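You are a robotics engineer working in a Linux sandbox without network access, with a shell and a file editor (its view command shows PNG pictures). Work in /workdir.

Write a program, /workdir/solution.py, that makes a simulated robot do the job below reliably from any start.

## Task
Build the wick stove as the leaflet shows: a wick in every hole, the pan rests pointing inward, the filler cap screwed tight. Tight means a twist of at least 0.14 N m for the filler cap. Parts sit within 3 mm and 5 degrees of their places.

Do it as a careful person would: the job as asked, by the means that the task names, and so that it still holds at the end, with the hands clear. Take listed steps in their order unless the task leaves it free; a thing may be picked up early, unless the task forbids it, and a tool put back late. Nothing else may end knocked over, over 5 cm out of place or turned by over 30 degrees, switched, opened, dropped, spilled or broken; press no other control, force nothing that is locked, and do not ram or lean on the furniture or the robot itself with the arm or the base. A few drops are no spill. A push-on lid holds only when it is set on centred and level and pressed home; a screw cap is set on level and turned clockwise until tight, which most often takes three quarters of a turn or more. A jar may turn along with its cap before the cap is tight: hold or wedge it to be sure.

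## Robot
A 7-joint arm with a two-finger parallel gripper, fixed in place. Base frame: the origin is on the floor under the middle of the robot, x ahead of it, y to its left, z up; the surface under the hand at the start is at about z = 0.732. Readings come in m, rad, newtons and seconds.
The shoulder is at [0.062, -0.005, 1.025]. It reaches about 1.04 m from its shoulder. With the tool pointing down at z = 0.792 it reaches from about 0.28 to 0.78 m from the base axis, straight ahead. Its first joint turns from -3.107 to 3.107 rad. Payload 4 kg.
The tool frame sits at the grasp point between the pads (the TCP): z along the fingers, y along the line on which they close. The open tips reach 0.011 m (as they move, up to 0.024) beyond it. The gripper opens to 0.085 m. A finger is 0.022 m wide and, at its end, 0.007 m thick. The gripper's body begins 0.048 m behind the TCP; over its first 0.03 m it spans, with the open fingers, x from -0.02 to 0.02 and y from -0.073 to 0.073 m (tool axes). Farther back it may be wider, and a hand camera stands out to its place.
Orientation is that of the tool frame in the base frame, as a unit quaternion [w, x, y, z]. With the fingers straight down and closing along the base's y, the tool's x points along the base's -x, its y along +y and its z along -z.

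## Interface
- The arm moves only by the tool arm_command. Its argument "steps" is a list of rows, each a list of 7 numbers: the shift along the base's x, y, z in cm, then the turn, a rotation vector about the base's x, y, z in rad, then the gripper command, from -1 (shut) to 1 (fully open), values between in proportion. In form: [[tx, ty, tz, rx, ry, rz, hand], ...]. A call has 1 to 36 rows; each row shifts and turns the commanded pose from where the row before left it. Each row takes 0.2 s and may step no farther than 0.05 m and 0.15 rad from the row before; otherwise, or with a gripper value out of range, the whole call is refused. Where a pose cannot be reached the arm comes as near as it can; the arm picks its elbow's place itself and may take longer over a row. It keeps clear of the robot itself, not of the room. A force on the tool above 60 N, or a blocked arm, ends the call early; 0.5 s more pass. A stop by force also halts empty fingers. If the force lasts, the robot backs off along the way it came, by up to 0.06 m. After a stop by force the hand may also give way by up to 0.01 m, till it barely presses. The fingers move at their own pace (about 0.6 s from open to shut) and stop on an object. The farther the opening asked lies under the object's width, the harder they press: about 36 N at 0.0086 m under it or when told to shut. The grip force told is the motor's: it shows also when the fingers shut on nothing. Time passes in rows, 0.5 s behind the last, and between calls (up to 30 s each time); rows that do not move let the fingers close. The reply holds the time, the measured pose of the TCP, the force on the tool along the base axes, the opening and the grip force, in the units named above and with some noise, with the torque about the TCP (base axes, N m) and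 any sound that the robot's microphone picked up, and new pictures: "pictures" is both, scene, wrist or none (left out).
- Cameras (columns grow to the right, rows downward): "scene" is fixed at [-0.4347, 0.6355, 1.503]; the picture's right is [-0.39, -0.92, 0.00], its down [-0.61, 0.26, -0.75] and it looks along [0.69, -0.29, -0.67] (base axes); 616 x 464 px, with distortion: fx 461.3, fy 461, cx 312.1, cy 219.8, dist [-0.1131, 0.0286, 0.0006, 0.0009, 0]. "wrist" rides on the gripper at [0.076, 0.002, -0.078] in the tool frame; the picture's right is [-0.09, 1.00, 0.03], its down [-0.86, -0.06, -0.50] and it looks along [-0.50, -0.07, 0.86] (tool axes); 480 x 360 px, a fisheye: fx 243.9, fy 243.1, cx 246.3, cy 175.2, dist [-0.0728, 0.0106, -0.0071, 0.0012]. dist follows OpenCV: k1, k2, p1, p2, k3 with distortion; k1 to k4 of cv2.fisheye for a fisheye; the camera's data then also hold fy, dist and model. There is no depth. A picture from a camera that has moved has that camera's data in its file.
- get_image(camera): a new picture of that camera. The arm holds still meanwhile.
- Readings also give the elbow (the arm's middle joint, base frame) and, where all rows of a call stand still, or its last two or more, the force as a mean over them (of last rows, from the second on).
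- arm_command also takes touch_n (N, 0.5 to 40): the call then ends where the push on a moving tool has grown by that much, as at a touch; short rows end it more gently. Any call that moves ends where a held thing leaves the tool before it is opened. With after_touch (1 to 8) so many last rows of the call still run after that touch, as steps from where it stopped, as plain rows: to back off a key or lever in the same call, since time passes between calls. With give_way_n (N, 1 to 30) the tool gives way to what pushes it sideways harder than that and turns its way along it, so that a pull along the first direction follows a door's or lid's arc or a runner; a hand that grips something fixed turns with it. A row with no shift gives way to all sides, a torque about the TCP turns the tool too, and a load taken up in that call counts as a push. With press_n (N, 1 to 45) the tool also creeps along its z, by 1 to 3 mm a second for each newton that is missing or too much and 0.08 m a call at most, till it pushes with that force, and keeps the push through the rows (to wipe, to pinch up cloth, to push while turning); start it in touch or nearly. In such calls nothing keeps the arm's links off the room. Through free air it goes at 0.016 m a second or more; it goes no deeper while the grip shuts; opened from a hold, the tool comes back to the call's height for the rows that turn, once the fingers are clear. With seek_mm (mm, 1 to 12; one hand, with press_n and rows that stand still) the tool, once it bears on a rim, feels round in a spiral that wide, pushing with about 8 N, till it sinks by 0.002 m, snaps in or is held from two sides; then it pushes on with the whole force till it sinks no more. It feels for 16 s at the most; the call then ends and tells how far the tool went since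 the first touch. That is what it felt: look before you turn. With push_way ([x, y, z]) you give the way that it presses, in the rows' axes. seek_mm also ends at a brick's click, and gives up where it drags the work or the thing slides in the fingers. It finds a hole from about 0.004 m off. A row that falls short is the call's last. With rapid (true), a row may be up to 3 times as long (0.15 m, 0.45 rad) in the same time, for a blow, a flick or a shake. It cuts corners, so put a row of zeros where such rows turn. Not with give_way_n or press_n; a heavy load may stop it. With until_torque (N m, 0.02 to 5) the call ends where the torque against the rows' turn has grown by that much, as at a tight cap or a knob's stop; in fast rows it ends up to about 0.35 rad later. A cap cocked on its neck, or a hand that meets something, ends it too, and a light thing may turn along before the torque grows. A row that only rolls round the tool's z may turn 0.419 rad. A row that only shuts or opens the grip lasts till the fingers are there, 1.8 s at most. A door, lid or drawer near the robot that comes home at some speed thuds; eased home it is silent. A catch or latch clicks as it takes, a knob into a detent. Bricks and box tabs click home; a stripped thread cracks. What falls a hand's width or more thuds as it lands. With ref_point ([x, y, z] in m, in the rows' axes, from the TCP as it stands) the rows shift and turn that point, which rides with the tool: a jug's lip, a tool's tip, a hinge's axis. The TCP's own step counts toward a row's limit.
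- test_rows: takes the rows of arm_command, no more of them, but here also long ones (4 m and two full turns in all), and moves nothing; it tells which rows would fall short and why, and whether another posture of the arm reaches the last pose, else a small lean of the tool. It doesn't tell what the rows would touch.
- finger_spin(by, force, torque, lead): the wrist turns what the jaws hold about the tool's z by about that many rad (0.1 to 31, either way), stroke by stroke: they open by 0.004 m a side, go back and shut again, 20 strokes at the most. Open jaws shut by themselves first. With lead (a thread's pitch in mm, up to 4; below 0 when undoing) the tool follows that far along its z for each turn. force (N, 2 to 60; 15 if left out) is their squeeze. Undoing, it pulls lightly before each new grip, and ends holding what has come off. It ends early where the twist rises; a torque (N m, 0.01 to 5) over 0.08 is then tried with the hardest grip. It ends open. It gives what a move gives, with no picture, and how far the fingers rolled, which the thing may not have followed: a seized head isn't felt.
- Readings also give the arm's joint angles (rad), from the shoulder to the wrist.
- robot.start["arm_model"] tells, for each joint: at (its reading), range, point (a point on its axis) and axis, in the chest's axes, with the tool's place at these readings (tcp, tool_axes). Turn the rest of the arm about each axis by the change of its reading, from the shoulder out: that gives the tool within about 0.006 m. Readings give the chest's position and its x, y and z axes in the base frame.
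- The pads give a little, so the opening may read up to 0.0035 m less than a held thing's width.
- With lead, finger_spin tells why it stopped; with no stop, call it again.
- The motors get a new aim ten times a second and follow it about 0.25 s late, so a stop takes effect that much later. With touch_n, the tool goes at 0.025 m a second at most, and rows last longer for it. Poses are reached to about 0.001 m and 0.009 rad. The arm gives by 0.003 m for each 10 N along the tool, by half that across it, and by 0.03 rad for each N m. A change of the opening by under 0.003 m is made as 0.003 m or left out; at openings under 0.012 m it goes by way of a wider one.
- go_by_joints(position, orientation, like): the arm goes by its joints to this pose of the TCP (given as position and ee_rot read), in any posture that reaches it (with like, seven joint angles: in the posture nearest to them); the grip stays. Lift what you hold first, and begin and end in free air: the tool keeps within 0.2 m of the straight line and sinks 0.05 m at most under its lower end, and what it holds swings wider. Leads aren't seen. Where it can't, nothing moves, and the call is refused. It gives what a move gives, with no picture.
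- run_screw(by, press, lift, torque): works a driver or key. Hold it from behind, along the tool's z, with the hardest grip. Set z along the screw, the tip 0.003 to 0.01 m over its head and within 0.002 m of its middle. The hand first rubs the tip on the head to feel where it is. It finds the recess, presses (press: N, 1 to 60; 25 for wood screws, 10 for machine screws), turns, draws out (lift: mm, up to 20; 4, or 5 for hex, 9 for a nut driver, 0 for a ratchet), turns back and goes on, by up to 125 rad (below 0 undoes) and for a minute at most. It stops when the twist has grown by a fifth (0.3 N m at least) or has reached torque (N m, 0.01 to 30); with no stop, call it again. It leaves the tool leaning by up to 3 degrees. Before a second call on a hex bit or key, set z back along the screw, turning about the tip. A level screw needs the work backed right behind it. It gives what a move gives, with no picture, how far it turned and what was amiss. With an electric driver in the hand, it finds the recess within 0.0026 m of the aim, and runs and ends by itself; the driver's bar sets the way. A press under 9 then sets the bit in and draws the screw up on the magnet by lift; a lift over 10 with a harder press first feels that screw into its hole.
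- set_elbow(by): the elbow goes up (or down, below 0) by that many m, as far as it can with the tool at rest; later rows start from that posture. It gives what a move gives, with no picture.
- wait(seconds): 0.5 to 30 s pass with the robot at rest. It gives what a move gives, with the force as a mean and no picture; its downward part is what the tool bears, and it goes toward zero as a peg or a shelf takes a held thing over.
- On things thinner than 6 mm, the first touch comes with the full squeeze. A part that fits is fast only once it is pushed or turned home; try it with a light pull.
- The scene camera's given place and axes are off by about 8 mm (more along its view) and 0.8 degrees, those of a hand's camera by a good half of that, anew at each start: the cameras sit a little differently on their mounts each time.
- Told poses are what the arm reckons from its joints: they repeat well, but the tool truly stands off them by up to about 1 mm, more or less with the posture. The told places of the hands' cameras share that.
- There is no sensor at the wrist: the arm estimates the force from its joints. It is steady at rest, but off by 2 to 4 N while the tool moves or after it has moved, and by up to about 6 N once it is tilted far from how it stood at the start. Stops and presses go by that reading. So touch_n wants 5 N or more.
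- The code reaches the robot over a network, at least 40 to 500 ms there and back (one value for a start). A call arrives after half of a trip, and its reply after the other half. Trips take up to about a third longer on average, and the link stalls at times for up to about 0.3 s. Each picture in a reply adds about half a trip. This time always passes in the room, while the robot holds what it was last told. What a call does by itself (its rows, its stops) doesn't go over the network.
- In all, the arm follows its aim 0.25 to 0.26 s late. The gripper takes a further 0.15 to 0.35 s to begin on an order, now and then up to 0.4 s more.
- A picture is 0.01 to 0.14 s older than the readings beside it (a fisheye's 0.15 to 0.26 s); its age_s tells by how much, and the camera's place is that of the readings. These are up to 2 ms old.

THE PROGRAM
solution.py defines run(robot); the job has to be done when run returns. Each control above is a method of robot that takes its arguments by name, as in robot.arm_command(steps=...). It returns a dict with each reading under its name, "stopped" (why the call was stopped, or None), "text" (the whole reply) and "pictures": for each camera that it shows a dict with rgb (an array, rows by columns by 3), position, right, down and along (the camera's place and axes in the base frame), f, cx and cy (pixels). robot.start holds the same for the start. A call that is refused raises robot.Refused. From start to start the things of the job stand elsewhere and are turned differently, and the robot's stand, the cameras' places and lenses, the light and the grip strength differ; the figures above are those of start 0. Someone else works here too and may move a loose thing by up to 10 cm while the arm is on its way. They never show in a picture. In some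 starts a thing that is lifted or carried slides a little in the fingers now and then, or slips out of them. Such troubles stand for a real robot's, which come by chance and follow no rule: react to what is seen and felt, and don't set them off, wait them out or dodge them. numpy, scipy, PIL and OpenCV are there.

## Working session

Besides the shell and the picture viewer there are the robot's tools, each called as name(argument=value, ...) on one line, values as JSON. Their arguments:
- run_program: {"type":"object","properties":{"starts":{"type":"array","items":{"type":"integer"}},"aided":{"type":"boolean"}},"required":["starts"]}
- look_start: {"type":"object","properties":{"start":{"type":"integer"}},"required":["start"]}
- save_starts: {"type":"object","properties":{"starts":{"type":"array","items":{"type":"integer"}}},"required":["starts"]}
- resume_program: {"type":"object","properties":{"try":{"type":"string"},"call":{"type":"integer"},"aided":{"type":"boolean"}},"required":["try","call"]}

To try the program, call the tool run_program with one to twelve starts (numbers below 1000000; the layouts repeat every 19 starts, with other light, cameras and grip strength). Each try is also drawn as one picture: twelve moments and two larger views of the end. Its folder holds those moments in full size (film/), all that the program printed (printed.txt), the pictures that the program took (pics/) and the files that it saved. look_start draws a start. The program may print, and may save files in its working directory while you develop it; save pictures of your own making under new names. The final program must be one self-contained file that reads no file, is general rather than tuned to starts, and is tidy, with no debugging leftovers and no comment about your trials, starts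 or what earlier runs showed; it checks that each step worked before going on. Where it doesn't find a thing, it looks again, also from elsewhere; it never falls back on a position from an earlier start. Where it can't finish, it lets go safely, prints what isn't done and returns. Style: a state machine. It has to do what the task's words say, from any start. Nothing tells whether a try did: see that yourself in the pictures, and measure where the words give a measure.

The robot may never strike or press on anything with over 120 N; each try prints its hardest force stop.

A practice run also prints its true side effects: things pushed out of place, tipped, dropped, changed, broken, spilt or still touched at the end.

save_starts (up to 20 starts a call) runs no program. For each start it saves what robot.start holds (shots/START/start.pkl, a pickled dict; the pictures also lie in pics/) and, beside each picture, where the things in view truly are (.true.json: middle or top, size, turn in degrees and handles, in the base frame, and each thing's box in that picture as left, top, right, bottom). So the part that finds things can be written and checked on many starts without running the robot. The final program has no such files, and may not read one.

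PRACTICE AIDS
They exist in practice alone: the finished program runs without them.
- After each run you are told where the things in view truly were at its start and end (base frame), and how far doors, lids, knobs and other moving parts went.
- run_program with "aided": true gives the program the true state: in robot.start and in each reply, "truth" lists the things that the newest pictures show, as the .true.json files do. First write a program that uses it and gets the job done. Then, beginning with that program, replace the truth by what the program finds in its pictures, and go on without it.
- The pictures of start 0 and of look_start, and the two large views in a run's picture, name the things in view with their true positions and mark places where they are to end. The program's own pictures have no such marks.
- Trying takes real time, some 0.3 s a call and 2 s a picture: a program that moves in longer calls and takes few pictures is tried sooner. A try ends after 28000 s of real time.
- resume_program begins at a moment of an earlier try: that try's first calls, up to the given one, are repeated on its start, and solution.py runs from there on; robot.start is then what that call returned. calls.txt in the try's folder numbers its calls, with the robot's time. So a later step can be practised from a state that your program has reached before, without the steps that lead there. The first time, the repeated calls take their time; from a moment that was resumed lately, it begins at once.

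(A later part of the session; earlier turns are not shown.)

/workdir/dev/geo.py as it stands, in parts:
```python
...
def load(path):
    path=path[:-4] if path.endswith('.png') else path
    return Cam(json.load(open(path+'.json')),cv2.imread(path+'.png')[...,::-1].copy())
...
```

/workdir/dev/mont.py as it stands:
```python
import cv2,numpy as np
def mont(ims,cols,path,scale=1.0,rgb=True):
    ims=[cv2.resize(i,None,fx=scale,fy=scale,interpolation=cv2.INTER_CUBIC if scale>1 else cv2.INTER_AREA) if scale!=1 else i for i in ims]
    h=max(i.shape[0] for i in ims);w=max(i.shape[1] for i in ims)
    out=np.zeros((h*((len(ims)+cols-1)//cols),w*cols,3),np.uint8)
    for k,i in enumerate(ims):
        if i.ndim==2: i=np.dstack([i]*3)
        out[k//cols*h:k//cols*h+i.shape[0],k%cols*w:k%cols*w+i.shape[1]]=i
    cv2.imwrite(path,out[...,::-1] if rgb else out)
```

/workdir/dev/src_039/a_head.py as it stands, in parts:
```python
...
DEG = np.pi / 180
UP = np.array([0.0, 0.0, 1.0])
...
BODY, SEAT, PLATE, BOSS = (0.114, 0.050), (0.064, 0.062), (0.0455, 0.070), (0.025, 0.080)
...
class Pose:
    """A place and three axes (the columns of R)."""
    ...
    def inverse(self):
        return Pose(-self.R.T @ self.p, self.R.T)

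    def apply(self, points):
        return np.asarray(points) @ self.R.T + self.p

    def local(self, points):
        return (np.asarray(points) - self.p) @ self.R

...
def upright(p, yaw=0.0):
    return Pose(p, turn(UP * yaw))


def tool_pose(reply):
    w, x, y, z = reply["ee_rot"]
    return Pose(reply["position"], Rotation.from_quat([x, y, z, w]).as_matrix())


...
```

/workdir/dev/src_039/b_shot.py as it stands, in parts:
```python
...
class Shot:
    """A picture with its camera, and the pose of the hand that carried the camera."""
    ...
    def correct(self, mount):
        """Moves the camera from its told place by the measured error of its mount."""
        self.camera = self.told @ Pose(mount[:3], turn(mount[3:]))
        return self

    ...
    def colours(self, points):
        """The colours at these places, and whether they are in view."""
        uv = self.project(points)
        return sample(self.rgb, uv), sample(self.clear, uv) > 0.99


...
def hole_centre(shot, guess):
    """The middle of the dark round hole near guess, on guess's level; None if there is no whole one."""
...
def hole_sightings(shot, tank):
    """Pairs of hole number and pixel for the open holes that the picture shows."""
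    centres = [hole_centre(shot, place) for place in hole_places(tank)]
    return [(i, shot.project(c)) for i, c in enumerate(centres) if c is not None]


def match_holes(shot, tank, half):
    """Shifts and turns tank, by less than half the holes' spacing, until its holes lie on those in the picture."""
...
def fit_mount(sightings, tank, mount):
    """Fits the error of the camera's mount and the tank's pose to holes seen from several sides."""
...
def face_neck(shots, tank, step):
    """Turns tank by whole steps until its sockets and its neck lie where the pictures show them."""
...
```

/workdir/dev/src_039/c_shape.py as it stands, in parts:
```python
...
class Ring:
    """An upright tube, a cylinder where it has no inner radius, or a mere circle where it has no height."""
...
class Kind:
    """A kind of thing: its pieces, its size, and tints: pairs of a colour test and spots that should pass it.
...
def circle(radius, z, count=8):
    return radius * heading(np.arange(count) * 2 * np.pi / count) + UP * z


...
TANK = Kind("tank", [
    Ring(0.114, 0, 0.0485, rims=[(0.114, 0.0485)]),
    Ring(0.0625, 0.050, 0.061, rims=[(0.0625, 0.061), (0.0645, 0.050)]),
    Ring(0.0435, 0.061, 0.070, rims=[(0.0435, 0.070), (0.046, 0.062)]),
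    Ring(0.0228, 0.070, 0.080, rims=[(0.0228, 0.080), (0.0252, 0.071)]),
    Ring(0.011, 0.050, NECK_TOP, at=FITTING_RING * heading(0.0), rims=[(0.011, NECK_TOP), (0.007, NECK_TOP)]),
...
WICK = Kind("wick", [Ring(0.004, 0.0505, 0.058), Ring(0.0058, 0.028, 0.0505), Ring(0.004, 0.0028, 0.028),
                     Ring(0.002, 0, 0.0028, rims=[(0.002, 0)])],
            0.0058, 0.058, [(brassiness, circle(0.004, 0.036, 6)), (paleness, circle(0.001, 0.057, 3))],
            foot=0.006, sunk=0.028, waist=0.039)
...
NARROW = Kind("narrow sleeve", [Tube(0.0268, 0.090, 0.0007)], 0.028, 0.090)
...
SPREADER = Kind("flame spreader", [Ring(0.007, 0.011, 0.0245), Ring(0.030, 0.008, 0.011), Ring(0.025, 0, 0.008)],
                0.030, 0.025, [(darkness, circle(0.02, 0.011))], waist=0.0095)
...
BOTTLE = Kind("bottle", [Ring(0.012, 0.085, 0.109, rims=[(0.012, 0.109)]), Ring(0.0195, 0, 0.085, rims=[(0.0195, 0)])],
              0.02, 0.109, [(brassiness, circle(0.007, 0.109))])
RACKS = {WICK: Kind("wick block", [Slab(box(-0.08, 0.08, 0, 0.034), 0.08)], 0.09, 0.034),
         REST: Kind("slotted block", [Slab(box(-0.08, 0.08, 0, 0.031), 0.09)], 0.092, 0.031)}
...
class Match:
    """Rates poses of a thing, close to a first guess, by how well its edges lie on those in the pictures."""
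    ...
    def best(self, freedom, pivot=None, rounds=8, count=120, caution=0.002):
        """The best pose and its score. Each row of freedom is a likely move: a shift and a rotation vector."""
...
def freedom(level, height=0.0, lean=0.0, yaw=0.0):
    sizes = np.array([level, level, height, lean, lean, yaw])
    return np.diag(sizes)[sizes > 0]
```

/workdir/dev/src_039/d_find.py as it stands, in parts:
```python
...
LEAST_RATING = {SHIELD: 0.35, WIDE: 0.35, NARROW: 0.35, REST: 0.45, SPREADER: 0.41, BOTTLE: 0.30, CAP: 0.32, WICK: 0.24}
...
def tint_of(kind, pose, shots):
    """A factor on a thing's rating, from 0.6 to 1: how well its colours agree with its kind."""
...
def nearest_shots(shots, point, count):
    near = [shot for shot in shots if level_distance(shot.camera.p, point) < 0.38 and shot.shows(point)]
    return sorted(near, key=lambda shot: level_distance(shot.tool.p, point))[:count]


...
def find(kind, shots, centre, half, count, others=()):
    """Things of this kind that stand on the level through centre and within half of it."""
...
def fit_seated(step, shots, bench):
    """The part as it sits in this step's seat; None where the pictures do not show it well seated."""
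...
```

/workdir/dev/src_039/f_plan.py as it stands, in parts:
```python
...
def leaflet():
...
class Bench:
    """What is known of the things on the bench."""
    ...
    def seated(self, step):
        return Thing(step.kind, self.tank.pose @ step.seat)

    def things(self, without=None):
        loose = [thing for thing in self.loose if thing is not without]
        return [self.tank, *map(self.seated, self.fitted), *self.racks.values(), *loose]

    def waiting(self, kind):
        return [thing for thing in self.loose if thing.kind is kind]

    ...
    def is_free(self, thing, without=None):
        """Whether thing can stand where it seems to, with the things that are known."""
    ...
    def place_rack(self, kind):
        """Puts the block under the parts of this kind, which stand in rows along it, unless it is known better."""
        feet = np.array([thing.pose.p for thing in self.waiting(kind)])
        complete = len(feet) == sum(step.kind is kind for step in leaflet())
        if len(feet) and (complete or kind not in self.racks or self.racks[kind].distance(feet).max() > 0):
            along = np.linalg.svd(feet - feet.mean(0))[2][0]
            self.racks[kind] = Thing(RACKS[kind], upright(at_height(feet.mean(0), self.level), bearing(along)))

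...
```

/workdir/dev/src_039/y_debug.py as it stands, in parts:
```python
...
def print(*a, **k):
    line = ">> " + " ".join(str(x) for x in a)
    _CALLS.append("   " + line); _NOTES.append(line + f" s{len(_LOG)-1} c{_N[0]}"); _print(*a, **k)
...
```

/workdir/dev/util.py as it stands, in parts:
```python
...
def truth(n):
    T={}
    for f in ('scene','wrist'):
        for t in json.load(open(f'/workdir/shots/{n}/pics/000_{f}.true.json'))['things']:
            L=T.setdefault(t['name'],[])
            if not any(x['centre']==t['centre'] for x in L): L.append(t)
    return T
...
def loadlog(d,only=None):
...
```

```bash
cd /workdir && cat dev/mg.py; python3 dev/mg.py runs/026_* runs/035_* runs/036_* runs/037_* | cut -c1-220; sed -n 1,60p dev/util.py | cut -c1-220
```

```text
import sys,re,collections
D=collections.defaultdict(list)
for d in sys.argv[1:]:
    n=d.split('start')[1]
    for l in open(d+'/notes.txt'):
        m=re.match(r'([a-z ]+?)( \d)?: (locate|inspect|tank|survey [a-z ]+?) s(\d+) c\d+ (\S+) ?(\S*)',l)
        if not m: continue
        k,_,t,s,a,b=m.groups();v=float(a)*(float(b) if t in('locate','inspect') else 1)
        D[(t,'' if t.startswith('survey') else k)].append((v,f"{n}:{s}"))
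for k in sorted(D):
    v=sorted(D[k]);print(' '.join(k).ljust(24),'med %.2f |'%v[len(v)//2][0],' '.join('%.2f(%s)'%x for x in v[:4]))
inspect filler cap       med 0.60 | 0.49(309:25) 0.49(309:156) 0.51(238:23) 0.51(257:23)
inspect flame spreader   med 0.55 | 0.49(270:74) 0.49(211:70) 0.50(308:103) 0.50(308:127)
inspect narrow sleeve    med 0.58 | 0.56(302:91) 0.56(303:99) 0.57(257:65) 0.57(306:83)
inspect pan rest         med 0.52 | 0.12(243:101) 0.12(243:103) 0.39(310:92) 0.40(101:92)
inspect wick             med 0.36 | 0.12(308:45) 0.13(300:672) 0.14(301:51) 0.15(308:47)
inspect wide sleeve      med 0.62 | 0.60(305:260) 0.60(305:62) 0.61(101:61) 0.61(238:65)
inspect wind shield      med 0.48 | 0.44(257:73) 0.44(304:74) 0.45(305:92) 0.46(227:73)
locate filler cap        med 0.61 | 0.12(306:20) 0.37(309:140) 0.41(309:146) 0.43(309:69)
locate flame spreader    med 0.59 | 0.09(309:66) 0.53(211:67) 0.54(243:69) 0.55(306:84)
locate narrow sleeve     med 0.54 | 0.47(227:62) 0.47(304:63) 0.48(311:62) 0.49(101:62)
locate pan rest          med 0.72 | 0.57(310:94) 0.62(305:311) 0.62(310:82) 0.63(211:88)
locate wick              med 0.46 | 0.00(304:176) 0.00(304:194) 0.00(304:279) 0.00(304:297)
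locate wide sleeve       med 0.55 | 0.41(225:258) 0.41(225:330) 0.41(225:76) 0.42(225:240)
locate wind shield       med 0.60 | 0.08(305:71) 0.51(305:89) 0.52(238:74) 0.52(227:70)
survey bottle            med 0.43 | 0.32(225:127) 0.32(225:145) 0.32(225:199) 0.32(225:289)
survey filler cap        med 0.47 | 0.34(257:19) 0.36(303:19) 0.37(227:19) 0.37(303:19)
survey flame spreader    med 0.53 | 0.42(225:145) 0.42(225:181) 0.42(225:91) 0.42(311:19)
survey narrow sleeve     med 0.49 | 0.38(309:118) 0.38(309:240) 0.38(309:64) 0.42(304:207)
survey pan rest          med 0.62 | 0.50(311:50) 0.51(311:203) 0.51(311:254) 0.51(311:67)
survey wick              med 0.39 | 0.29(257:19) 0.31(225:19) 0.31(257:19) 0.31(302:19)
survey wide sleeve       med 0.56 | 0.48(303:19) 0.48(303:19) 0.51(225:19) 0.51(311:186)
survey wind shield       med 0.57 | 0.48(225:307) 0.50(225:109) 0.50(225:127) 0.50(225:253)
tank filler cap          med 0.66 | 0.36(305:84) 0.36(305:86) 0.44(309:152) 0.59(305:85)
tank flame spreader      med 0.61 | 0.52(302:101) 0.53(213:68) 0.53(306:85) 0.54(302:111)
tank narrow sleeve       med 0.58 | 0.49(307:72) 0.51(307:93) 0.52(101:63) 0.52(307:71)
tank pan rest            med 0.58 | 0.52(213:86) 0.52(243:101) 0.52(270:97) 0.52(302:124)
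tank wick                med 0.64 | 0.45(301:115) 0.46(305:225) 0.48(300:343) 0.48(308:72)
tank wide sleeve         med 0.61 | 0.17(225:77) 0.54(225:79) 0.57(225:151) 0.57(225:205)
tank wind shield         med 0.55 | 0.48(304:72) 0.49(300:73) 0.49(305:275) 0.50(303:107)
import sys,pickle,json,glob,time
sys.path.insert(0,'/workdir');sys.path.insert(0,'/workdir/dev')
import numpy as np, cv2
np.set_printoptions(precision=4,suppress=True,linewidth=160,legacy='1.25')
from mont import mont
import importlib.util
def lib(parts):
    src=''.join(open(f).read() for p in parts for f in sorted(glob.glob(f'/workdir/src/{p}_*.py')))
    open('/tmp/lib_dev.py','w').write(src)
    g={'__name__':'lib'};exec(compile(src,'/tmp/lib_dev.py','exec'),g);return g
globals().update({k:v for k,v in lib('abcdefg').items() if not k.startswith('__')})
def loadrun(d):
    start,log=pickle.load(open(d+'/log.pkl','rb'))
    shots=[]
    for r in log:
        s=Shot(r['pictures']['wrist'],tool_pose(r),r['finger_gap']);s.tag=r['tag'];s.r=r
        if 'mount' in r: s.correct(r['mount'])
        shots.append(s)
    return start,shots
def truth(n):
    T={}
    for f in ('scene','wrist'):
        for t in json.load(open(f'/workdir/shots/{n}/pics/000_{f}.true.json'))['things']:
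            L=T.setdefault(t['name'],[])
            if not any(x['centre']==t['centre'] for x in L): L.append(t)
    return T
def img(s): return np.clip(s.rgb,0,255).astype(np.uint8)
def draw(im,s,kind,pose,others=(),col=(255,0,255),k=1,off=(0,0)):
    P,_=kind.outline(pose,s.camera.p);P=P[in_sight(pose.apply(P),s.camera.p,others)]
    for u,v in (s.project(pose.apply(P))-off+0.5)*k-0.5: cv2.circle(im,(int(round(u*16)),int(round(v*16))),12 if k>1 else 6,col,-1,cv2.LINE_AA,4)
    return im
def crop(s,things,centre,w=60,k=4,others=(),h=None):
    h=h or w
    u,v=s.project(centre).round().astype(int);M=np.array([[k,0,-(u-w-0.5)*k-0.5],[0,k,-(v-h-0.5)*k-0.5]],float)
    im=cv2.warpAffine(img(s),M,(2*w*k,2*h*k),flags=cv2.INTER_CUBIC)
    for (kind,pose),col in zip(things,[(255,0,255),(0,255,255),(0,255,0)]*9): draw(im,s,kind,pose,others,col,k,(u-w,v-h))
    return im
def survey(d):
    start,shots=loadrun(d);mount,p,yaw=pickle.load(open(d+'/cal.pkl','rb'))
    for s in shots: s.correct(mount)
    tank=upright(p,yaw)
    white=np.median(np.concatenate([s.colours(tank.apply(circle(0.055,0.062,36)))[0] for s in shots[:8]]),0);white/=white.mean()
    for s in shots: s.rgb/=white
    return shots,upright(p,yaw),truth(int(d.split('start')[1])%19)
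def true_pose(t,kind,z0=None):
    c=np.array(t['centre'])
    if kind.name=='pan rest':
        R=turn(UP*(t['yaw']+180)*DEG)@turn([0,t['tilt']*DEG,0]);return Pose(c-R@[0.0215,0,0.0715],R)
    return upright(at_height(c,t['foot_top_z'][0]),(t['yaw']-90)*DEG if kind.name=='tank' else 0)
NAMES={'stove tank':TANK,'stove wick':WICK,'wide flame sleeve':WIDE,'narrow flame sleeve':NARROW,'wind shield':SHIELD,'flame spreader':SPREADER,'pan rest':REST,'filler cap':CAP}
def loadlog(d,only=None):
    log=sum((pickle.load(open(f,'rb'))[1] for f in ([only] if only else sorted(glob.glob(d+'/log*.pkl'))[:3])),[]);out=[]
    for r in log:
        pic=dict(r['pictures']['wrist']);pic['rgb']=cv2.imdecode(pic['rgb'],1)
        s=Shot(pic,tool_pose(r),r['finger_gap'],r['white']).correct(r['mount']);s.r=r;s.tag=r['tag'];s.step=r['step']
        s.held=Pose(*r['held']) if r['held'] else None
        s.things=[Thing(KINDS[n],Pose(*p)) for n,p in r['things']]
        s.kind=next((k for k in KINDS.values() if s.step.startswith(k.name)),None)
        out.append(s)
    return out
```

```bash
cd /workdir && sed -n 60,90p dev/util.py | cut -c1-200; cat >> dev/util.py <<'E'
def loadpics(d,cal=True):
    """shots of a tidy run, from its pics folder"""
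    n=int(d.split('start')[1]);st=pickle.load(open(f'/workdir/shots/{n}/start.pkl','rb'))
    cam=tool_pose(st).inverse()@Shot(st['pictures']['wrist']).told
    F=sorted(glob.glob(d+'/pics/*_wrist.json'),key=lambda f:int(f.split('/')[-1].split('_')[0]))
    F=[f for f in F if not f.endswith('/000_wrist.json')]
    def get(f,white=(1,1,1),gap=0.085):
        j=json.load(open(f));j['rgb']=cv2.imread(f[:-4]+'png')[...,::-1];s=Shot(j,None,gap,white);s.tool=s.told@cam.inverse();s.k=int(f.split('/')[-1].split('_')[0]);return s
    shots=[get(f) for f in F[:8]];tank=None;mount=np.zeros(6);S=[]
    spot=np.array(truth(n)['stove tank'][0]['centre'])+UP*0.01
    for s in shots:
        s.correct(mount)
        if tank is None: tank=match_holes(s,upright(spot-UP*BODY[1]),0.02)
        seen=hole_sightings(s,match_holes(s,tank,0.015))
        if seen:S.append((s,seen))
        if len(S)>1: mount,tank,miss=fit_mount(S,tank,mount)
    grey=np.median(np.vstack([s.correct(mount).colours(tank.apply(circle(0.055,SEAT[1],36)))[0] for s in shots]),0);white=grey/grey.mean()
    shots=[get(f,white,0.085 if i<20 else 0.06).correct(mount) for i,f in enumerate(F[:150])]
    return shots,face_neck(shots[:8],tank,45*DEG),(len(S),miss)
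E
cat > dev/t94.py <<'E'
from util import *
fit_seated.__globals__['note']=lambda t,p,*v,**k:print(t,np.round(v,2))
shots,tank,c=loadpics('/workdir/runs/040_start327');print(tank.p,c)
b=Bench(tank);L=leaflet();b.fitted=L[:11];K={s.k:s for s in shots}
for ks in [(495,497),(518,521),(525,527),(598,600),(559,561,563,565)]:
    print(ks,end=' ');fit_seated(L[11],[K[k] for k in ks],b)
E
cd dev && OMP_NUM_THREADS=1 python3 t94.py
```

```text
    return out
KINDS={k.name:k for k in (TANK,CAP,WICK,WIDE,NARROW,SHIELD,SPREADER,REST,BOTTLE,*RACKS.values())};KINDS["rack"]=Kind("rack",[Ring(0.04,0,0.03)],0.04,0.03)
TN={v:k for k,v in NAMES.items()}
def held_truth(s):
    T=[t for t in s.r.get('truth',[]) if t['name']==TN[s.kind]]
    if not T: return None
    return min(T,key=lambda t:np.linalg.norm(t['centre']-s.tool.apply([0,0,0.03])))
def loadex(f):
    nm,ok,r,log=pickle.load(open(f,'rb'));pickle.dump((None,log),open(f'/tmp/_ex{__import__("os").getpid()}.pkl','wb'));S=loadlog('',only=f'/tmp/_ex{__import__("os").getpid()}.pkl')
    s=S[-1];b=Bench(s.things[0].pose);b.loose=s.things[1:-1] if '/e_' in f else s.things[1:]
    T=[t for x in S for t in x.r['truth'] if t['name']==TN[KINDS[nm]]]
    return KINDS[nm],ok,r,S,b,(T[0] if T else None)
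[0.4764 0.5688 0.728 ] (8, 0.14699761991799337)
(495, 497) inspect [ 0.44  0.93  0.99 -0.38 -5.7   1.94]
(518, 521) inspect [0.53 0.87 0.8  2.09 0.74 0.72]
(525, 527) inspect [0.53 0.87 1.21 1.72 0.28 0.26]
(598, 600) inspect [0.53 0.86 1.15 1.07 1.02 0.78]
(559, 561, 563, 565) inspect [0.55 0.92 0.82 2.02 0.92 0.41]
```

```bash
cd /workdir && cat > dev/t95.py <<'E'
from util import *
N=[]
fit_seated.__globals__['note']=lambda t,p,*v,**k:N.append(v)
runs=[d for d in sorted(glob.glob('/workdir/runs/039_*')+glob.glob('/workdir/runs/040_*')) if glob.glob(f"/workdir/shots/{d.split('start')[1]}/start.pkl")]
for d in runs[int(sys.argv[1])::2]:
    n=int(d.split('start')[1]);shots,tank,c=loadpics(d);b=Bench(tank);T=truth(n);out=f"{n} cal {c[0]} {c[1]:.2f} S:"
    wanted=Counter(s.kind for s in leaflet());wanted[BOTTLE]=4
    for kind,least in LEAST_RATING.items():
        found=find(kind,shots[8:20],tank.p,0.6,wanted[kind]+3,b.things());acc=[];rej=[]
        for r,t in found:
            if not b.is_free(t): continue
            if len(b.waiting(kind))<wanted[kind] and r>least: b.loose.append(t);acc.append((r,tint_of(kind,t.pose,nearest_shots(shots[8:20],t.middle,5))))
            else: rej.append(r)
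        if kind in RACKS: b.place_rack(kind)
        out+=f" {kind.name[:4]} {len(acc)} {min(acc)[0]:.2f}/{max(rej+[0]):.2f}"
    b.loose=[];out+=" I:";prev=None;keep={};R={}
    for st in leaflet():
        top=b.seated(st).pose.apply(UP*st.kind.height)
        def aims(s):
            q=s.tool.local(top);return np.hypot(q[0]-0.015,q[1])<0.006 and abs(q[2]-0.10)<0.002
        I=[i for i in range(20,len(shots)-1) if aims(shots[i]) and aims(shots[i+1])]
        if not I: continue
        pair=shots[I[0]:I[0]+2]
        m=Match(TANK,b.tank.pose,pair,b.things()[1:]+[b.seated(st)]);b.tank.pose=m.best(freedom(0.0015,yaw=0.01),caution=1/m.weight)[0]
        fit_seated(st,pair,b);R.setdefault(st.kind.name[:4],[]).append((N[-1][0]*N[-1][1],N[-1][1]))
        if st.kind in (NARROW,SPREADER): keep[st.kind.name]=([s.k for s in pair],b.tank.pose.p,b.tank.pose.R)
        b.fitted.append(st)
    print(out+"".join(f" {k} {min(v)[0]:.2f}({min(v)[1]:.2f})" for k,v in R.items()).replace('0.','.'),flush=True);pickle.dump(keep,open(d+'/keep.pkl','wb'))
E
cd dev; (OMP_NUM_THREADS=1 python3 t95.py 0 > /tmp/a.txt 2>&1 &  OMP_NUM_THREADS=1 python3 t95.py 1 > /tmp/b.txt 2>&1; wait); cat /tmp/a.txt /tmp/b.txt | sort | sed 's/ 0\./ ./g; s/\/0\./\/./g'
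```

```text
312 cal 8 .14 S: wind 1 .57/.16 wide 1 .55/.23 narr 1 .48/.24 pan  3 .63/.28 flam 1 .47/.32 bott 3 .34/.17 fill 1 .54/.22 wick 8 .37/.18 I: fill .63(.99) wick .38(.89) wide .62(1.00) narr .58(1.00) flam .55(.87) wind .46(.67) pan  .49(.99)
313 cal 8 .15 S: wind 1 .54/.14 wide 1 .54/.25 narr 1 .35/.28 pan  3 .60/.28 flam 1 .54/.34 bott 3 .36/.19 fill 1 .54/.23 wick 8 .35/.17 I: fill .59(.97) wick .31(.74) wide .60(1.00) narr .56(1.00) flam .58(.97) wind .46(.70) pan  .49(.99)
314 cal 8 .13 S: wind 1 .54/.15 wide 1 .58/.22 narr 1 .48/.26 pan  3 .57/.31 flam 1 .53/.35 bott 3 .47/.20 fill 1 .50/.27 wick 8 .36/.18 I: fill .62(.95) wick .31(.87) wide .64(1.00) narr .60(1.00) flam .55(.93) wind .48(.72) pan  .45(.98)
315 cal 8 .10 S: wind 1 .57/.15 wide 1 .62/.27 narr 1 .52/.27 pan  3 .61/.29 flam 1 .62/.33 bott 3 .41/.17 fill 1 .43/.22 wick 8 .31/.16 I: fill .61(.95) wick .33(.83) wide .62(1.00) narr .58(1.00) flam .56(.95) wind .50(.75) pan  .52(.99)
316 cal 8 .12 S: wind 1 .59/.16 wide 1 .60/.23 narr 1 .55/.26 pan  3 .63/.32 flam 1 .60/.30 bott 3 .42/.21 fill 1 .57/.24 wick 8 .37/.18 I: fill .65(.99) wick .37(.87) wide .63(1.00) narr .60(1.00) flam .56(.98) wind .48(.72) pan  .48(.99)
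317 cal 8 .16 S: wind 1 .58/.16 wide 1 .57/.21 narr 1 .60/.25 pan  3 .57/.27 flam 1 .59/.35 bott 3 .45/.18 fill 1 .45/.22 wick 8 .37/.18 I: fill .61(.99) wick .25(.68) wide .64(1.00) narr .59(1.00) flam .54(.93) wind .50(.74) pan  .45(.99)
318 cal 8 .18 S: wind 1 .61/.13 wide 1 .61/.27 narr 1 .54/.26 pan  3 .59/.29 flam 1 .58/.33 bott 3 .40/.18 fill 1 .58/.24 wick 8 .34/.18 I: fill .66(.99) wick .33(.87) wide .62(1.00) narr .60(1.00) flam .62(.98) wind .51(.78) pan  .48(.99)
319 cal 8 .14 S: wind 1 .61/.13 wide 1 .64/.23 narr 1 .56/.26 pan  3 .58/.40 flam 1 .61/.34 bott 3 .45/.21 fill 1 .49/.21 wick 8 .34/.17 I: fill .60(.93) wick .33(.79) wide .63(1.00) narr .58(1.00) flam .58(.96) wind .48(.72) pan  .44(.99)
320 cal 8 .20 S: wind 1 .55/.14 wide 1 .56/.25 narr 1 .47/.25 pan  3 .61/.33 flam 1 .49/.30 bott 3 .43/.19 fill 1 .46/.22 wick 8 .33/.19 I: fill .61(.98) wick .34(.84) wide .62(1.00) narr .59(1.00) flam .55(.86) wind .49(.75) pan  .50(.99)
321 cal 8 .16 S: wind 1 .58/.15 wide 1 .45/.21 narr 1 .46/.26 pan  3 .62/.24 flam 1 .53/.30 bott 3 .38/.19 fill 1 .55/.25 wick 8 .36/.21 I: fill .58(.91) wick .31(.77) wide .61(1.00) narr .60(1.00) flam .57(.95) wind .06(.61) pan  .48(.99)
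322 cal 8 .14 S: wind 1 .58/.16 wide 1 .53/.22 narr 1 .51/.27 pan  3 .56/.38 flam 1 .56/.29 bott 3 .42/.19 fill 1 .43/.26 wick 8 .37/.18 I: fill .70(.99) wick .25(.70) wide .62(1.00) narr .59(1.00) flam .53(.93) wind .47(.70) pan  .46(.99)
323 cal 8 .12 S: wind 1 .60/.15 wide 1 .57/.23 narr 1 .49/.24 pan  3 .61/.23 flam 1 .58/.35 bott 3 .40/.22 fill 1 .58/.22 wick 8 .39/.18 I: fill .62(.95) wick .39(.88) wide .61(1.00) narr .60(1.00) flam .54(.94) wind .50(.75) pan  .52(.99)
324 cal 8 .11 S: wind 1 .56/.14 wide 1 .59/.22 narr 1 .59/.29 pan  3 .58/.37 flam 1 .53/.30 bott 3 .41/.18 fill 1 .49/.21 wick 8 .32/.20 I: fill .57(.98) wick .30(.75) wide .61(1.00) narr .59(1.00) flam .56(.92) wind .49(.73) pan  .46(.99)
325 cal 8 .14 S: wind 1 .57/.15 wide 1 .61/.22 narr 1 .54/.26 pan  3 .62/.32 flam 1 .58/.33 bott 3 .43/.20 fill 1 .55/.22 wick 8 .35/.19 I: fill .60(.97) wick .29(.74) wide .61(1.00) narr .57(1.00) flam .56(.96) wind .45(.68) pan  .46(.98)
326 cal 8 .11 S: wind 1 .57/.15 wide 1 .56/.21 narr 1 .48/.26 pan  3 .60/.36 flam 1 .56/.34 bott 3 .40/.19 fill 1 .55/.23 wick 8 .38/.18 I: fill .65(.99) wick .27(.82) wide .62(1.00) narr .59(1.00) flam .53(.97) wind .47(.72) pan  .50(.99)
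327 cal 8 .15 S: wind 1 .53/.15 wide 1 .56/.24 narr 1 .50/.28 pan  3 .56/.27 flam 1 .45/.33 bott 3 .38/.19 fill 1 .42/.22 wick 8 .35/.19 I: fill .56(.90) wick .28(.72) wide .65(1.00) narr .58(1.00) flam .46(.87)
328 cal 8 .13 S: wind 1 .59/.13 wide 1 .59/.21 narr 1 .50/.25 pan  3 .59/.30 flam 1 .57/.32 bott 3 .41/.18 fill 1 .55/.24 wick 8 .31/.18 I: fill .59(.99) wick .27(.69) wide .62(1.00) narr .58(1.00) flam .57(.92) wind .46(.69) pan  .52(.99)
329 cal 8 .14 S: wind 1 .59/.15 wide 1 .48/.24 narr 1 .49/.26 pan  3 .59/.29 flam 1 .56/.36 bott 3 .34/.17 fill 1 .37/.22 wick 8 .33/.18 I: fill .60(.92) wick .30(.78) wide .63(1.00) narr .59(1.00) flam .60(.98) wind .48(.73) pan  .49(.99)
330 cal 8 .12 S: wind 1 .57/.17 wide 1 .54/.22 narr 1 .51/.25 pan  3 .57/.30 flam 1 .43/.34 bott 3 .41/.16 fill 1 .54/.23 wick 8 .36/.17 I: fill .63(.96) wick .29(.84) wide .60(1.00) narr .56(1.00) flam .55(.94) wind .48(.75) pan  .48(.99)
343 cal 8 .14 S: wind 1 .59/.13 wide 1 .56/.21 narr 1 .52/.29 pan  3 .58/.27 flam 1 .49/.28 bott 3 .42/.18 fill 1 .48/.20 wick 8 .29/.18 I: fill .60(.98) wick .29(.72) wide .62(1.00) narr .58(1.00) flam .56(.91) wind .50(.75) pan  .09(.81)
```

```bash
cd /workdir && ls runs/*/log.pkl | wc -l; cat > dev/t96.py <<'E'
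from util import *
import os
N=[]
fit_seated.__globals__['note']=lambda t,p,*v,**k:N.append(v)
L=leaflet();out=[]
RIM=Kind("rim",[Ring(0.0275,0.088,0.09,rims=[(0.0275,0.0893),(0.0261,0.0893)])],0.028,0.09)
runs=sorted([d for d in glob.glob('/workdir/runs/0[1-4]*') if os.path.exists(d+'/keep.pkl') or (os.path.exists(d+'/log.pkl') and int(d.split('/')[-1][:3]) in (18,26,35,36,37))])
for d in runs[int(sys.argv[1])::2]:
    sets=[]
    if os.path.exists(d+'/keep.pkl'):
        shots,tank,c=loadpics(d);K={s.k:s for s in shots}
        for nm,(ks,p,R) in pickle.load(open(d+'/keep.pkl','rb')).items(): sets.append((nm,[K[k] for k in ks],Pose(p,R)))
    else:
        try: S=loadlog('',only=d+'/log.pkl')
        except Exception as e: continue
        for nm in ('narrow sleeve','flame spreader'):
            P=[s for s in S if s.step==nm and 'inspect' in s.tag and 'find_tank' not in s.tag][-2:]
            if len(P)==2: sets.append((nm,P,P[0].things[0].pose))
    for nm,P,tank in sets:
        b=Bench(tank);b.fitted=L[:11];fit_seated(L[11],P,b);v=N[-1]
        rim=Match(RIM,b.seated(L[10]).pose,P).best(freedom(0.001,0.0005))[1]
        out.append((d[14:],nm=='flame spreader',*v,rim))
pickle.dump(out,open(f'/tmp/sp{sys.argv[1]}.pkl','wb'))
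E
cd dev; (OMP_NUM_THREADS=1 python3 t96.py 0 > /tmp/a.txt 2>&1 &  OMP_NUM_THREADS=1 python3 t96.py 1 > /tmp/b.txt 2>&1; wait); cat /tmp/a.txt /tmp/b.txt; python3 - <<'E'
import pickle,numpy as np
np.set_printoptions(precision=2,suppress=True,linewidth=150)
O=pickle.load(open('/tmp/sp0.pkl','rb'))+pickle.load(open('/tmp/sp1.pkl','rb'))
for pos in (1,0):
    A=np.array([o[2:] for o in O if o[1]==pos]);print(pos,len(A))
    for nm,v in dict(score=A[:,0],tint=A[:,1],rating=A[:,0]*A[:,1],xy=np.hypot(A[:,2],A[:,3]),z=A[:,4],off=np.linalg.norm(A[:,2:5],axis=1),tilt=A[:,5],rim=A[:,6],diff=A[:,0]-A[:,6]).items(): print('  ',nm,np.percentile(v,[0,5,50,95,100]))
E
```

```text
137
1 54
   score [0.5  0.54 0.6  0.64 0.65]
   tint [0.84 0.85 0.93 0.98 0.99]
   rating [0.46 0.5  0.55 0.59 0.62]
   xy [0.14 0.18 0.56 1.2  1.74]
   z [-0.17  0.01  0.51  1.14  1.35]
   off [0.3  0.43 0.87 1.66 1.9 ]
   tilt [0.05 0.23 0.57 0.92 1.06]
   rim [0.19 0.2  0.24 0.27 0.3 ]
   diff [0.25 0.3  0.36 0.41 0.44]
0 55
   score [0.31 0.33 0.42 0.48 0.49]
   tint [0.87 0.9  0.96 0.98 0.99]
   rating [0.3  0.31 0.4  0.45 0.47]
   xy [0.28 0.82 1.56 2.82 2.91]
   z [-11.67 -10.67  -5.91   2.22   7.61]
   off [ 1.28  1.88  6.31 10.91 11.89]
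   tilt [0.14 0.65 1.95 2.99 3.41]
   rim [0.57 0.58 0.59 0.62 0.62]
   diff [-0.28 -0.26 -0.17 -0.12 -0.09]
```

```bash
cd /workdir && cat > dev/t97.py <<'E'
from util import *
import os
N=[]
fit_seated.__globals__['note']=lambda t,p,*v,**k:N.append(v)
L=leaflet();out=[]
runs=sorted([d for d in glob.glob('/workdir/runs/0[1-4]*') if os.path.exists(d+'/keep.pkl') or (os.path.exists(d+'/log.pkl') and int(d.split('/')[-1][:3]) in (18,26,35))])
for d in runs[int(sys.argv[1])::2]:
    if os.path.exists(d+'/keep.pkl'): shots,tank,c=loadpics(d)
    else: shots=loadlog('',only=d+'/log.pkl');tank=shots[20].things[0].pose
    b=Bench(tank)
    for k,st in enumerate(L[:9]):
        top=b.seated(st).pose.apply(UP*st.kind.height)
        def aims(s):
            q=s.tool.local(top);return np.hypot(q[0]-0.015,q[1])<0.006 and abs(q[2]-0.10)<0.002
        I=[i for i in range(20,len(shots)-1) if aims(shots[i]) and aims(shots[i+1])]
        if not I: break
        pair=shots[I[0]:I[0]+2]
        m=Match(TANK,b.tank.pose,pair,b.things()[1:]+[b.seated(st)]);b.tank.pose=m.best(freedom(0.0015,yaw=0.01),caution=1/m.weight)[0]
        for pos,s2 in ((1,st),(0,L[k+1])):
            if s2.kind is WICK and k:
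                fit_seated(s2,pair,b);hole=b.seated(s2).pose.apply(UP*0.028)
                out.append((d[14:]+f":{k}",pos,*N[-1],sum(hole_centre(s,hole) is not None for s in pair)))
            if pos: b.fitted.append(st)
pickle.dump(out,open(f'/tmp/wk{sys.argv[1]}.pkl','wb'))
E
cd dev; (OMP_NUM_THREADS=1 python3 t97.py 0 > /tmp/a.txt 2>&1 &  OMP_NUM_THREADS=1 python3 t97.py 1 > /tmp/b.txt 2>&1; wait); cat /tmp/a.txt /tmp/b.txt; python3 - <<'E'
import pickle,numpy as np
np.set_printoptions(precision=2,suppress=True,linewidth=150)
O=pickle.load(open('/tmp/wk0.pkl','rb'))+pickle.load(open('/tmp/wk1.pkl','rb'))
for pos in (1,0):
    P=[o for o in O if o[1]==pos];A=np.array([o[2:] for o in P]);print(pos,len(A))
    for nm,v in dict(score=A[:,0],tint=A[:,1],rating=A[:,0]*A[:,1],z=A[:,4],off=np.linalg.norm(A[:,2:5],axis=1),tilt=A[:,5],hole=A[:,6]).items(): print('  ',nm,np.percentile(v,[0,1,5,50,95,99,100]))
    for o in sorted(P,key=lambda o:(o[2]*o[3])*(1 if pos else -1))[:6]: print('    ',o[0],np.array(o[2:]))
    if pos:
        for o in sorted(P,key=lambda o:-np.linalg.norm(o[4:7]))[:5]: print('  off',o[0],np.array(o[2:]))
        for o in [o for o in P if o[8]][:8]: print('  hole',o[0],np.array(o[2:]))
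E
```

```text
Traceback (most recent call last):
  File "/workdir/dev/t97.py", line 9, in <module>
    else: shots=loadlog('',only=d+'/log.pkl');tank=shots[20].things[0].pose
                                                   ~~~~~~~~~~~~~~~~^^^
IndexError: list index out of rangeTraceback (most recent call last):
  File "<stdin>", line 3, in <module>
FileNotFoundError: [Errno 2] No such file or directory: '/tmp/wk1.pkl'
```

```bash
cd /workdir/dev && sed -i 's/tank=shots\[20\].things\[0\].pose/tank=next((s.things[0].pose for s in shots if s.things),Pose([0,0,0]))/' t97.py && OMP_NUM_THREADS=1 python3 t97.py 1; cat > t98.py <<'E'
import pickle,numpy as np
np.set_printoptions(precision=2,suppress=True,linewidth=150)
O=pickle.load(open('/tmp/wk0.pkl','rb'))+pickle.load(open('/tmp/wk1.pkl','rb'))
for pos in (1,0):
    P=[o for o in O if o[1]==pos];A=np.array([o[2:] for o in P]);print(pos,len(A))
    for nm,v in dict(score=A[:,0],tint=A[:,1],rating=A[:,0]*A[:,1],z=A[:,4],off=np.linalg.norm(A[:,2:5],axis=1),tilt=A[:,5],hole=A[:,6]).items(): print('  ',nm,np.percentile(v,[0,1,5,50,95,99,100]))
    for o in sorted(P,key=lambda o:(o[2]*o[3])*(1 if pos else -1))[:6]: print('    ',o[0],np.array(o[2:]))
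    if pos:
        for o in sorted(P,key=lambda o:-np.linalg.norm(o[4:7]))[:5]: print('  off',o[0],np.array(o[2:]))
        for o in [o for o in P if o[8]][:8]: print('  hole',o[0],np.array(o[2:]))
E
python3 t98.py
```

```text
1 416
   score [0.16 0.34 0.37 0.44 0.5  0.52 0.56]
   tint [0.62 0.69 0.72 0.82 0.9  0.92 0.92]
   rating [0.1  0.25 0.29 0.36 0.43 0.45 0.49]
   z [-2.59 -2.26 -1.64 -0.56  0.79  1.52  2.48]
   off [0.04 0.22 0.38 0.93 1.84 2.59 2.82]
   tilt [0.03 0.08 0.14 0.49 1.01 1.16 1.29]
   hole [0. 0. 0. 0. 0. 1. 1.]
     035_start308:4 [ 0.16  0.62 -2.45  1.02  0.23  0.39  0.  ]
     026_start270:2 [ 0.31  0.78  1.07 -0.35 -1.87  0.49  0.  ]
     039_start322:1 [ 0.35  0.7   1.13  0.   -2.57  1.12  0.  ]
     026_start270:7 [0.35 0.71 0.41 0.48 0.5  0.43 0.  ]
     018_start109:1 [ 0.34  0.73  0.36 -0.35 -0.82  0.88  0.  ]
     039_start317:1 [ 0.37  0.68  0.07 -0.43  0.2   0.81  1.  ]
  off 018_start109:2 [ 0.44  0.81  0.2  -1.11 -2.59  0.06  0.  ]
  off 039_start322:1 [ 0.35  0.7   1.13  0.   -2.57  1.12  0.  ]
  off 035_start300:1 [ 0.44  0.77 -0.85 -0.44 -2.49  0.21  0.  ]
  off 035_start308:4 [ 0.16  0.62 -2.45  1.02  0.23  0.39  0.  ]
  off 039_start322:7 [ 0.42  0.75 -0.09 -0.31 -2.57  0.24  0.  ]
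  hole 018_start110:2 [ 0.46  0.82 -0.8   0.54 -1.24  0.4   1.  ]
  hole 026_start227:7 [ 0.45  0.82 -0.47 -0.63  0.47  0.84  1.  ]
  hole 026_start243:4 [ 0.41  0.8  -0.7   0.53 -0.44  0.11  1.  ]
  hole 035_start300:7 [ 0.39  0.72  0.31 -0.13  0.56  0.47  1.  ]
  hole 035_start304:8 [ 0.41  0.82 -0.56  0.24 -1.04  0.24  1.  ]
  hole 039_start314:2 [0.36 0.87 0.23 0.81 0.12 0.35 1.  ]
  hole 039_start314:7 [0.4  0.89 0.04 0.42 0.46 1.08 1.  ]
  hole 039_start316:2 [ 0.45  0.84 -0.35 -0.27 -1.04  0.42  1.  ]
0 364
   score [0.13 0.15 0.16 0.21 0.3  0.34 0.41]
   tint [0.62 0.62 0.62 0.62 0.63 0.65 0.86]
   rating [0.08 0.09 0.1  0.13 0.19 0.21 0.35]
   z [-9.42 -8.48 -6.58  0.19  4.    4.89  5.76]
   off [ 0.38  1.57  1.78  2.92  7.44  9.17 10.11]
   tilt [0.02 0.09 0.16 0.71 1.49 1.77 2.25]
   hole [0. 2. 2. 2. 2. 2. 2.]
     035_start308:7 [ 0.41  0.86 -0.02  0.28 -0.27  0.2   0.  ]
     040_start324:1 [ 0.35  0.62  4.44 -0.39 -6.03  0.12  2.  ]
     018_start106:1 [ 0.35  0.62 -0.27  5.06 -4.11  0.32  2.  ]
     035_start305:1 [ 0.34  0.62  5.11  0.84 -1.27  0.11  2.  ]
     026_start243:6 [ 0.33  0.62 -2.74  3.39 -7.61  0.11  2.  ]
     035_start303:1 [ 0.33  0.62 -4.64  0.95 -4.4   0.03  2.  ]
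```

```bash
cd /workdir/dev && cat > t99.py <<'E'
from util import *
import util
src=open('util.py').read()
shots,tank,c=None,None,None
exec(src[src.index('def loadpics'):].replace('F[:150]','F'))
shots,tank,c=loadpics('/workdir/runs/040_start343');b=Bench(tank);L=leaflet();ims=[]
print(len(shots))
for i,s in enumerate(shots):
    for st in L[13:]:
        top=b.seated(st).pose.apply(UP*st.kind.height);q=s.tool.local(top)
        if np.hypot(q[0]-0.015,q[1])<0.006 and abs(q[2]-0.10)<0.002: print(i,s.k,st.name,end='; ')
print()
print([(i,s.k,tuple(int(x) for x in (s.tool.p*100).round()),round(180-s.tool.tilt/DEG)) for i,s in enumerate(shots) if i>72 and abs(s.tool.p[2]-tank.p[2]-0.3)>0.005][:70])
E
OMP_NUM_THREADS=1 python3 t99.py
```

```text
199
105 589 pan rest 1; 106 591 pan rest 1; 107 595 pan rest 1; 108 597 pan rest 1; 154 776 pan rest 1; 155 778 pan rest 1; 156 782 pan rest 1; 157 784 pan rest 1; 185 883 pan rest 2; 186 885 pan rest 2; 192 925 pan rest 1; 193 927 pan rest 1; 197 970 pan rest 3; 198 972 pan rest 3; 
[(73, 429, (42, 48, 97), 12), (74, 439, (47, 43, 98), 0), (75, 441, (49, 43, 98), 0), (76, 443, (57, 20, 97), 0), (77, 445, (57, 21, 93), 9), (78, 461, (47, 45, 105), 0), (91, 488, (64, 22, 92), 8), (92, 490, (59, 20, 92), 8), (93, 492, (61, 15, 92), 8), (94, 494, (66, 17, 92), 8), (95, 496, (66, 18, 83), 8), (96, 504, (43, 22, 78), 13), (97, 512, (44, 28, 90), 8), (98, 514, (40, 25, 90), 8), (99, 516, (43, 21, 90), 8), (100, 518, (47, 24, 90), 8), (101, 521, (42, 16, 82), 53), (102, 530, (57, 43, 95), 37), (103, 533, (61, 43, 96), 37), (104, 535, (57, 45, 96), 37), (105, 589, (56, 46, 103), 7), (106, 591, (55, 45, 103), 4), (107, 595, (55, 45, 103), 4), (108, 597, (56, 43, 103), 5), (109, 602, (47, 45, 105), 0), (122, 629, (62, 46, 90), 9), (123, 632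, (61, 45, 90), 8), (124, 634, (64, 41, 90), 8), (125, 636, (65, 42, 90), 9), (126, 638, (63, 40, 82), 13), (127, 650, (25, 45, 78), 13), (128, 660, (24, 46, 90), 8), (129, 662, (22, 41, 90), 8), (130, 664, (27, 39, 90), 8), (131, 667, (29, 44, 90), 8), (132, 670, (29, 34, 82), 53), (133, 682, (47, 45, 105), 0), (146, 709, (26, 46, 90), 8), (147, 711, (23, 41, 90), 8), (148, 713, (28, 39, 90), 8), (149, 715, (30, 44, 90), 8), (150, 718, (30, 35, 82), 53), (151, 731, (57, 43, 95), 37), (152, 733, (61, 43, 96), 37), (153, 735, (57, 45, 96), 37), (154, 776, (56, 46, 103), 7), (155, 778, (55, 45, 103), 4), (156, 782, (55, 45, 103), 5), (157, 784, (56, 43, 103), 4), (158, 789, (47, 45, 105), 0), (171, 816, (54, 58, 90), 13), (172, 818, (53, 57, 89), 11), (173, 820, (57, 53, 90), 11), (174, 822, (58, 54, 90), 13), (175, 824, (59, 58, 82), 26), (176, 832, (27, 37, 78), 26), (177, 843, (25, 44, 90), 8), (178, 845, (22, 39, 90), 8), (179, 847, (27, 37, 90), 8), (180, 849, (29, 42, 90), 8), (181, 851, (29, 32, 82), 53), (182, 865, (41, 51, 95), 37), (183, 867, (38, 54, 96), 37), (184, 869, (42, 52, 96), 37), (185, 883, (43, 52, 103), 1), (186, 885, (43, 51, 103), 0), (187, 887, (56, 25, 97), 0), (188, 889, (57, 27, 93), 10), (189, 900, (56, 45, 96), 8), (190, 913, (56, 45, 96), 8)]
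```

```bash
cd /workdir && python3 - <<'E'
import cv2,numpy as np
ims=[]
for k in (530,535,589,731,735,776):
    im=cv2.imread(f'runs/040_start343/pics/{k}_wrist.png');im=(255*(im/255)**0.75).astype(np.uint8);cv2.putText(im,f'#{k}',(5,20),0,0.6,(0,255,255),2);ims.append(im)
cv2.imwrite('/tmp/n.png',np.vstack([np.hstack(ims[:3]),np.hstack(ims[3:])]))
E
sed -n 528,592p runs/040_start343/calls.txt | awk '{printf "%s:%s ",$1,$2}'
```

```text
528:967.9 529:968.7 530:969.5 531:971.2 532:972.0 533:972.8 534:973.6 535:977.9 536:979.5 537:980.3 538:982.5 539:984.1 540:985.9 541:986.8 542:990.0 543:990.9 544:992.0 545:993.8 546:995.0 547:995.8 548:998.9 549:999.7 550:1000.9 551:1002.7 552:1004.5 553:1009.0 554:1009.8 555:1014.1 556:1014.9 557:1017.1 558:1018.0 559:1019.5 560:1020.3 561:1021.8 562:1022.6 563:1024.1 564:1025.7 565:1027.7 566:1028.5 567:1029.9 568:1030.8 569:1032.2 570:1033.0 571:1034.5 572:1035.3 573:1036.8 574:1037.6 575:1039.0 576:1039.9 577:1042.1 578:1043.7 579:1078.7 580:1079.5 581:1082.9 582:1083.7 583:1086.8 584:1087.7 585:1091.2 586:1092.0 587:1097.8 588:1098.7 589:1100.3 590:1102.3 591:1103.1 592:1103.9 
```

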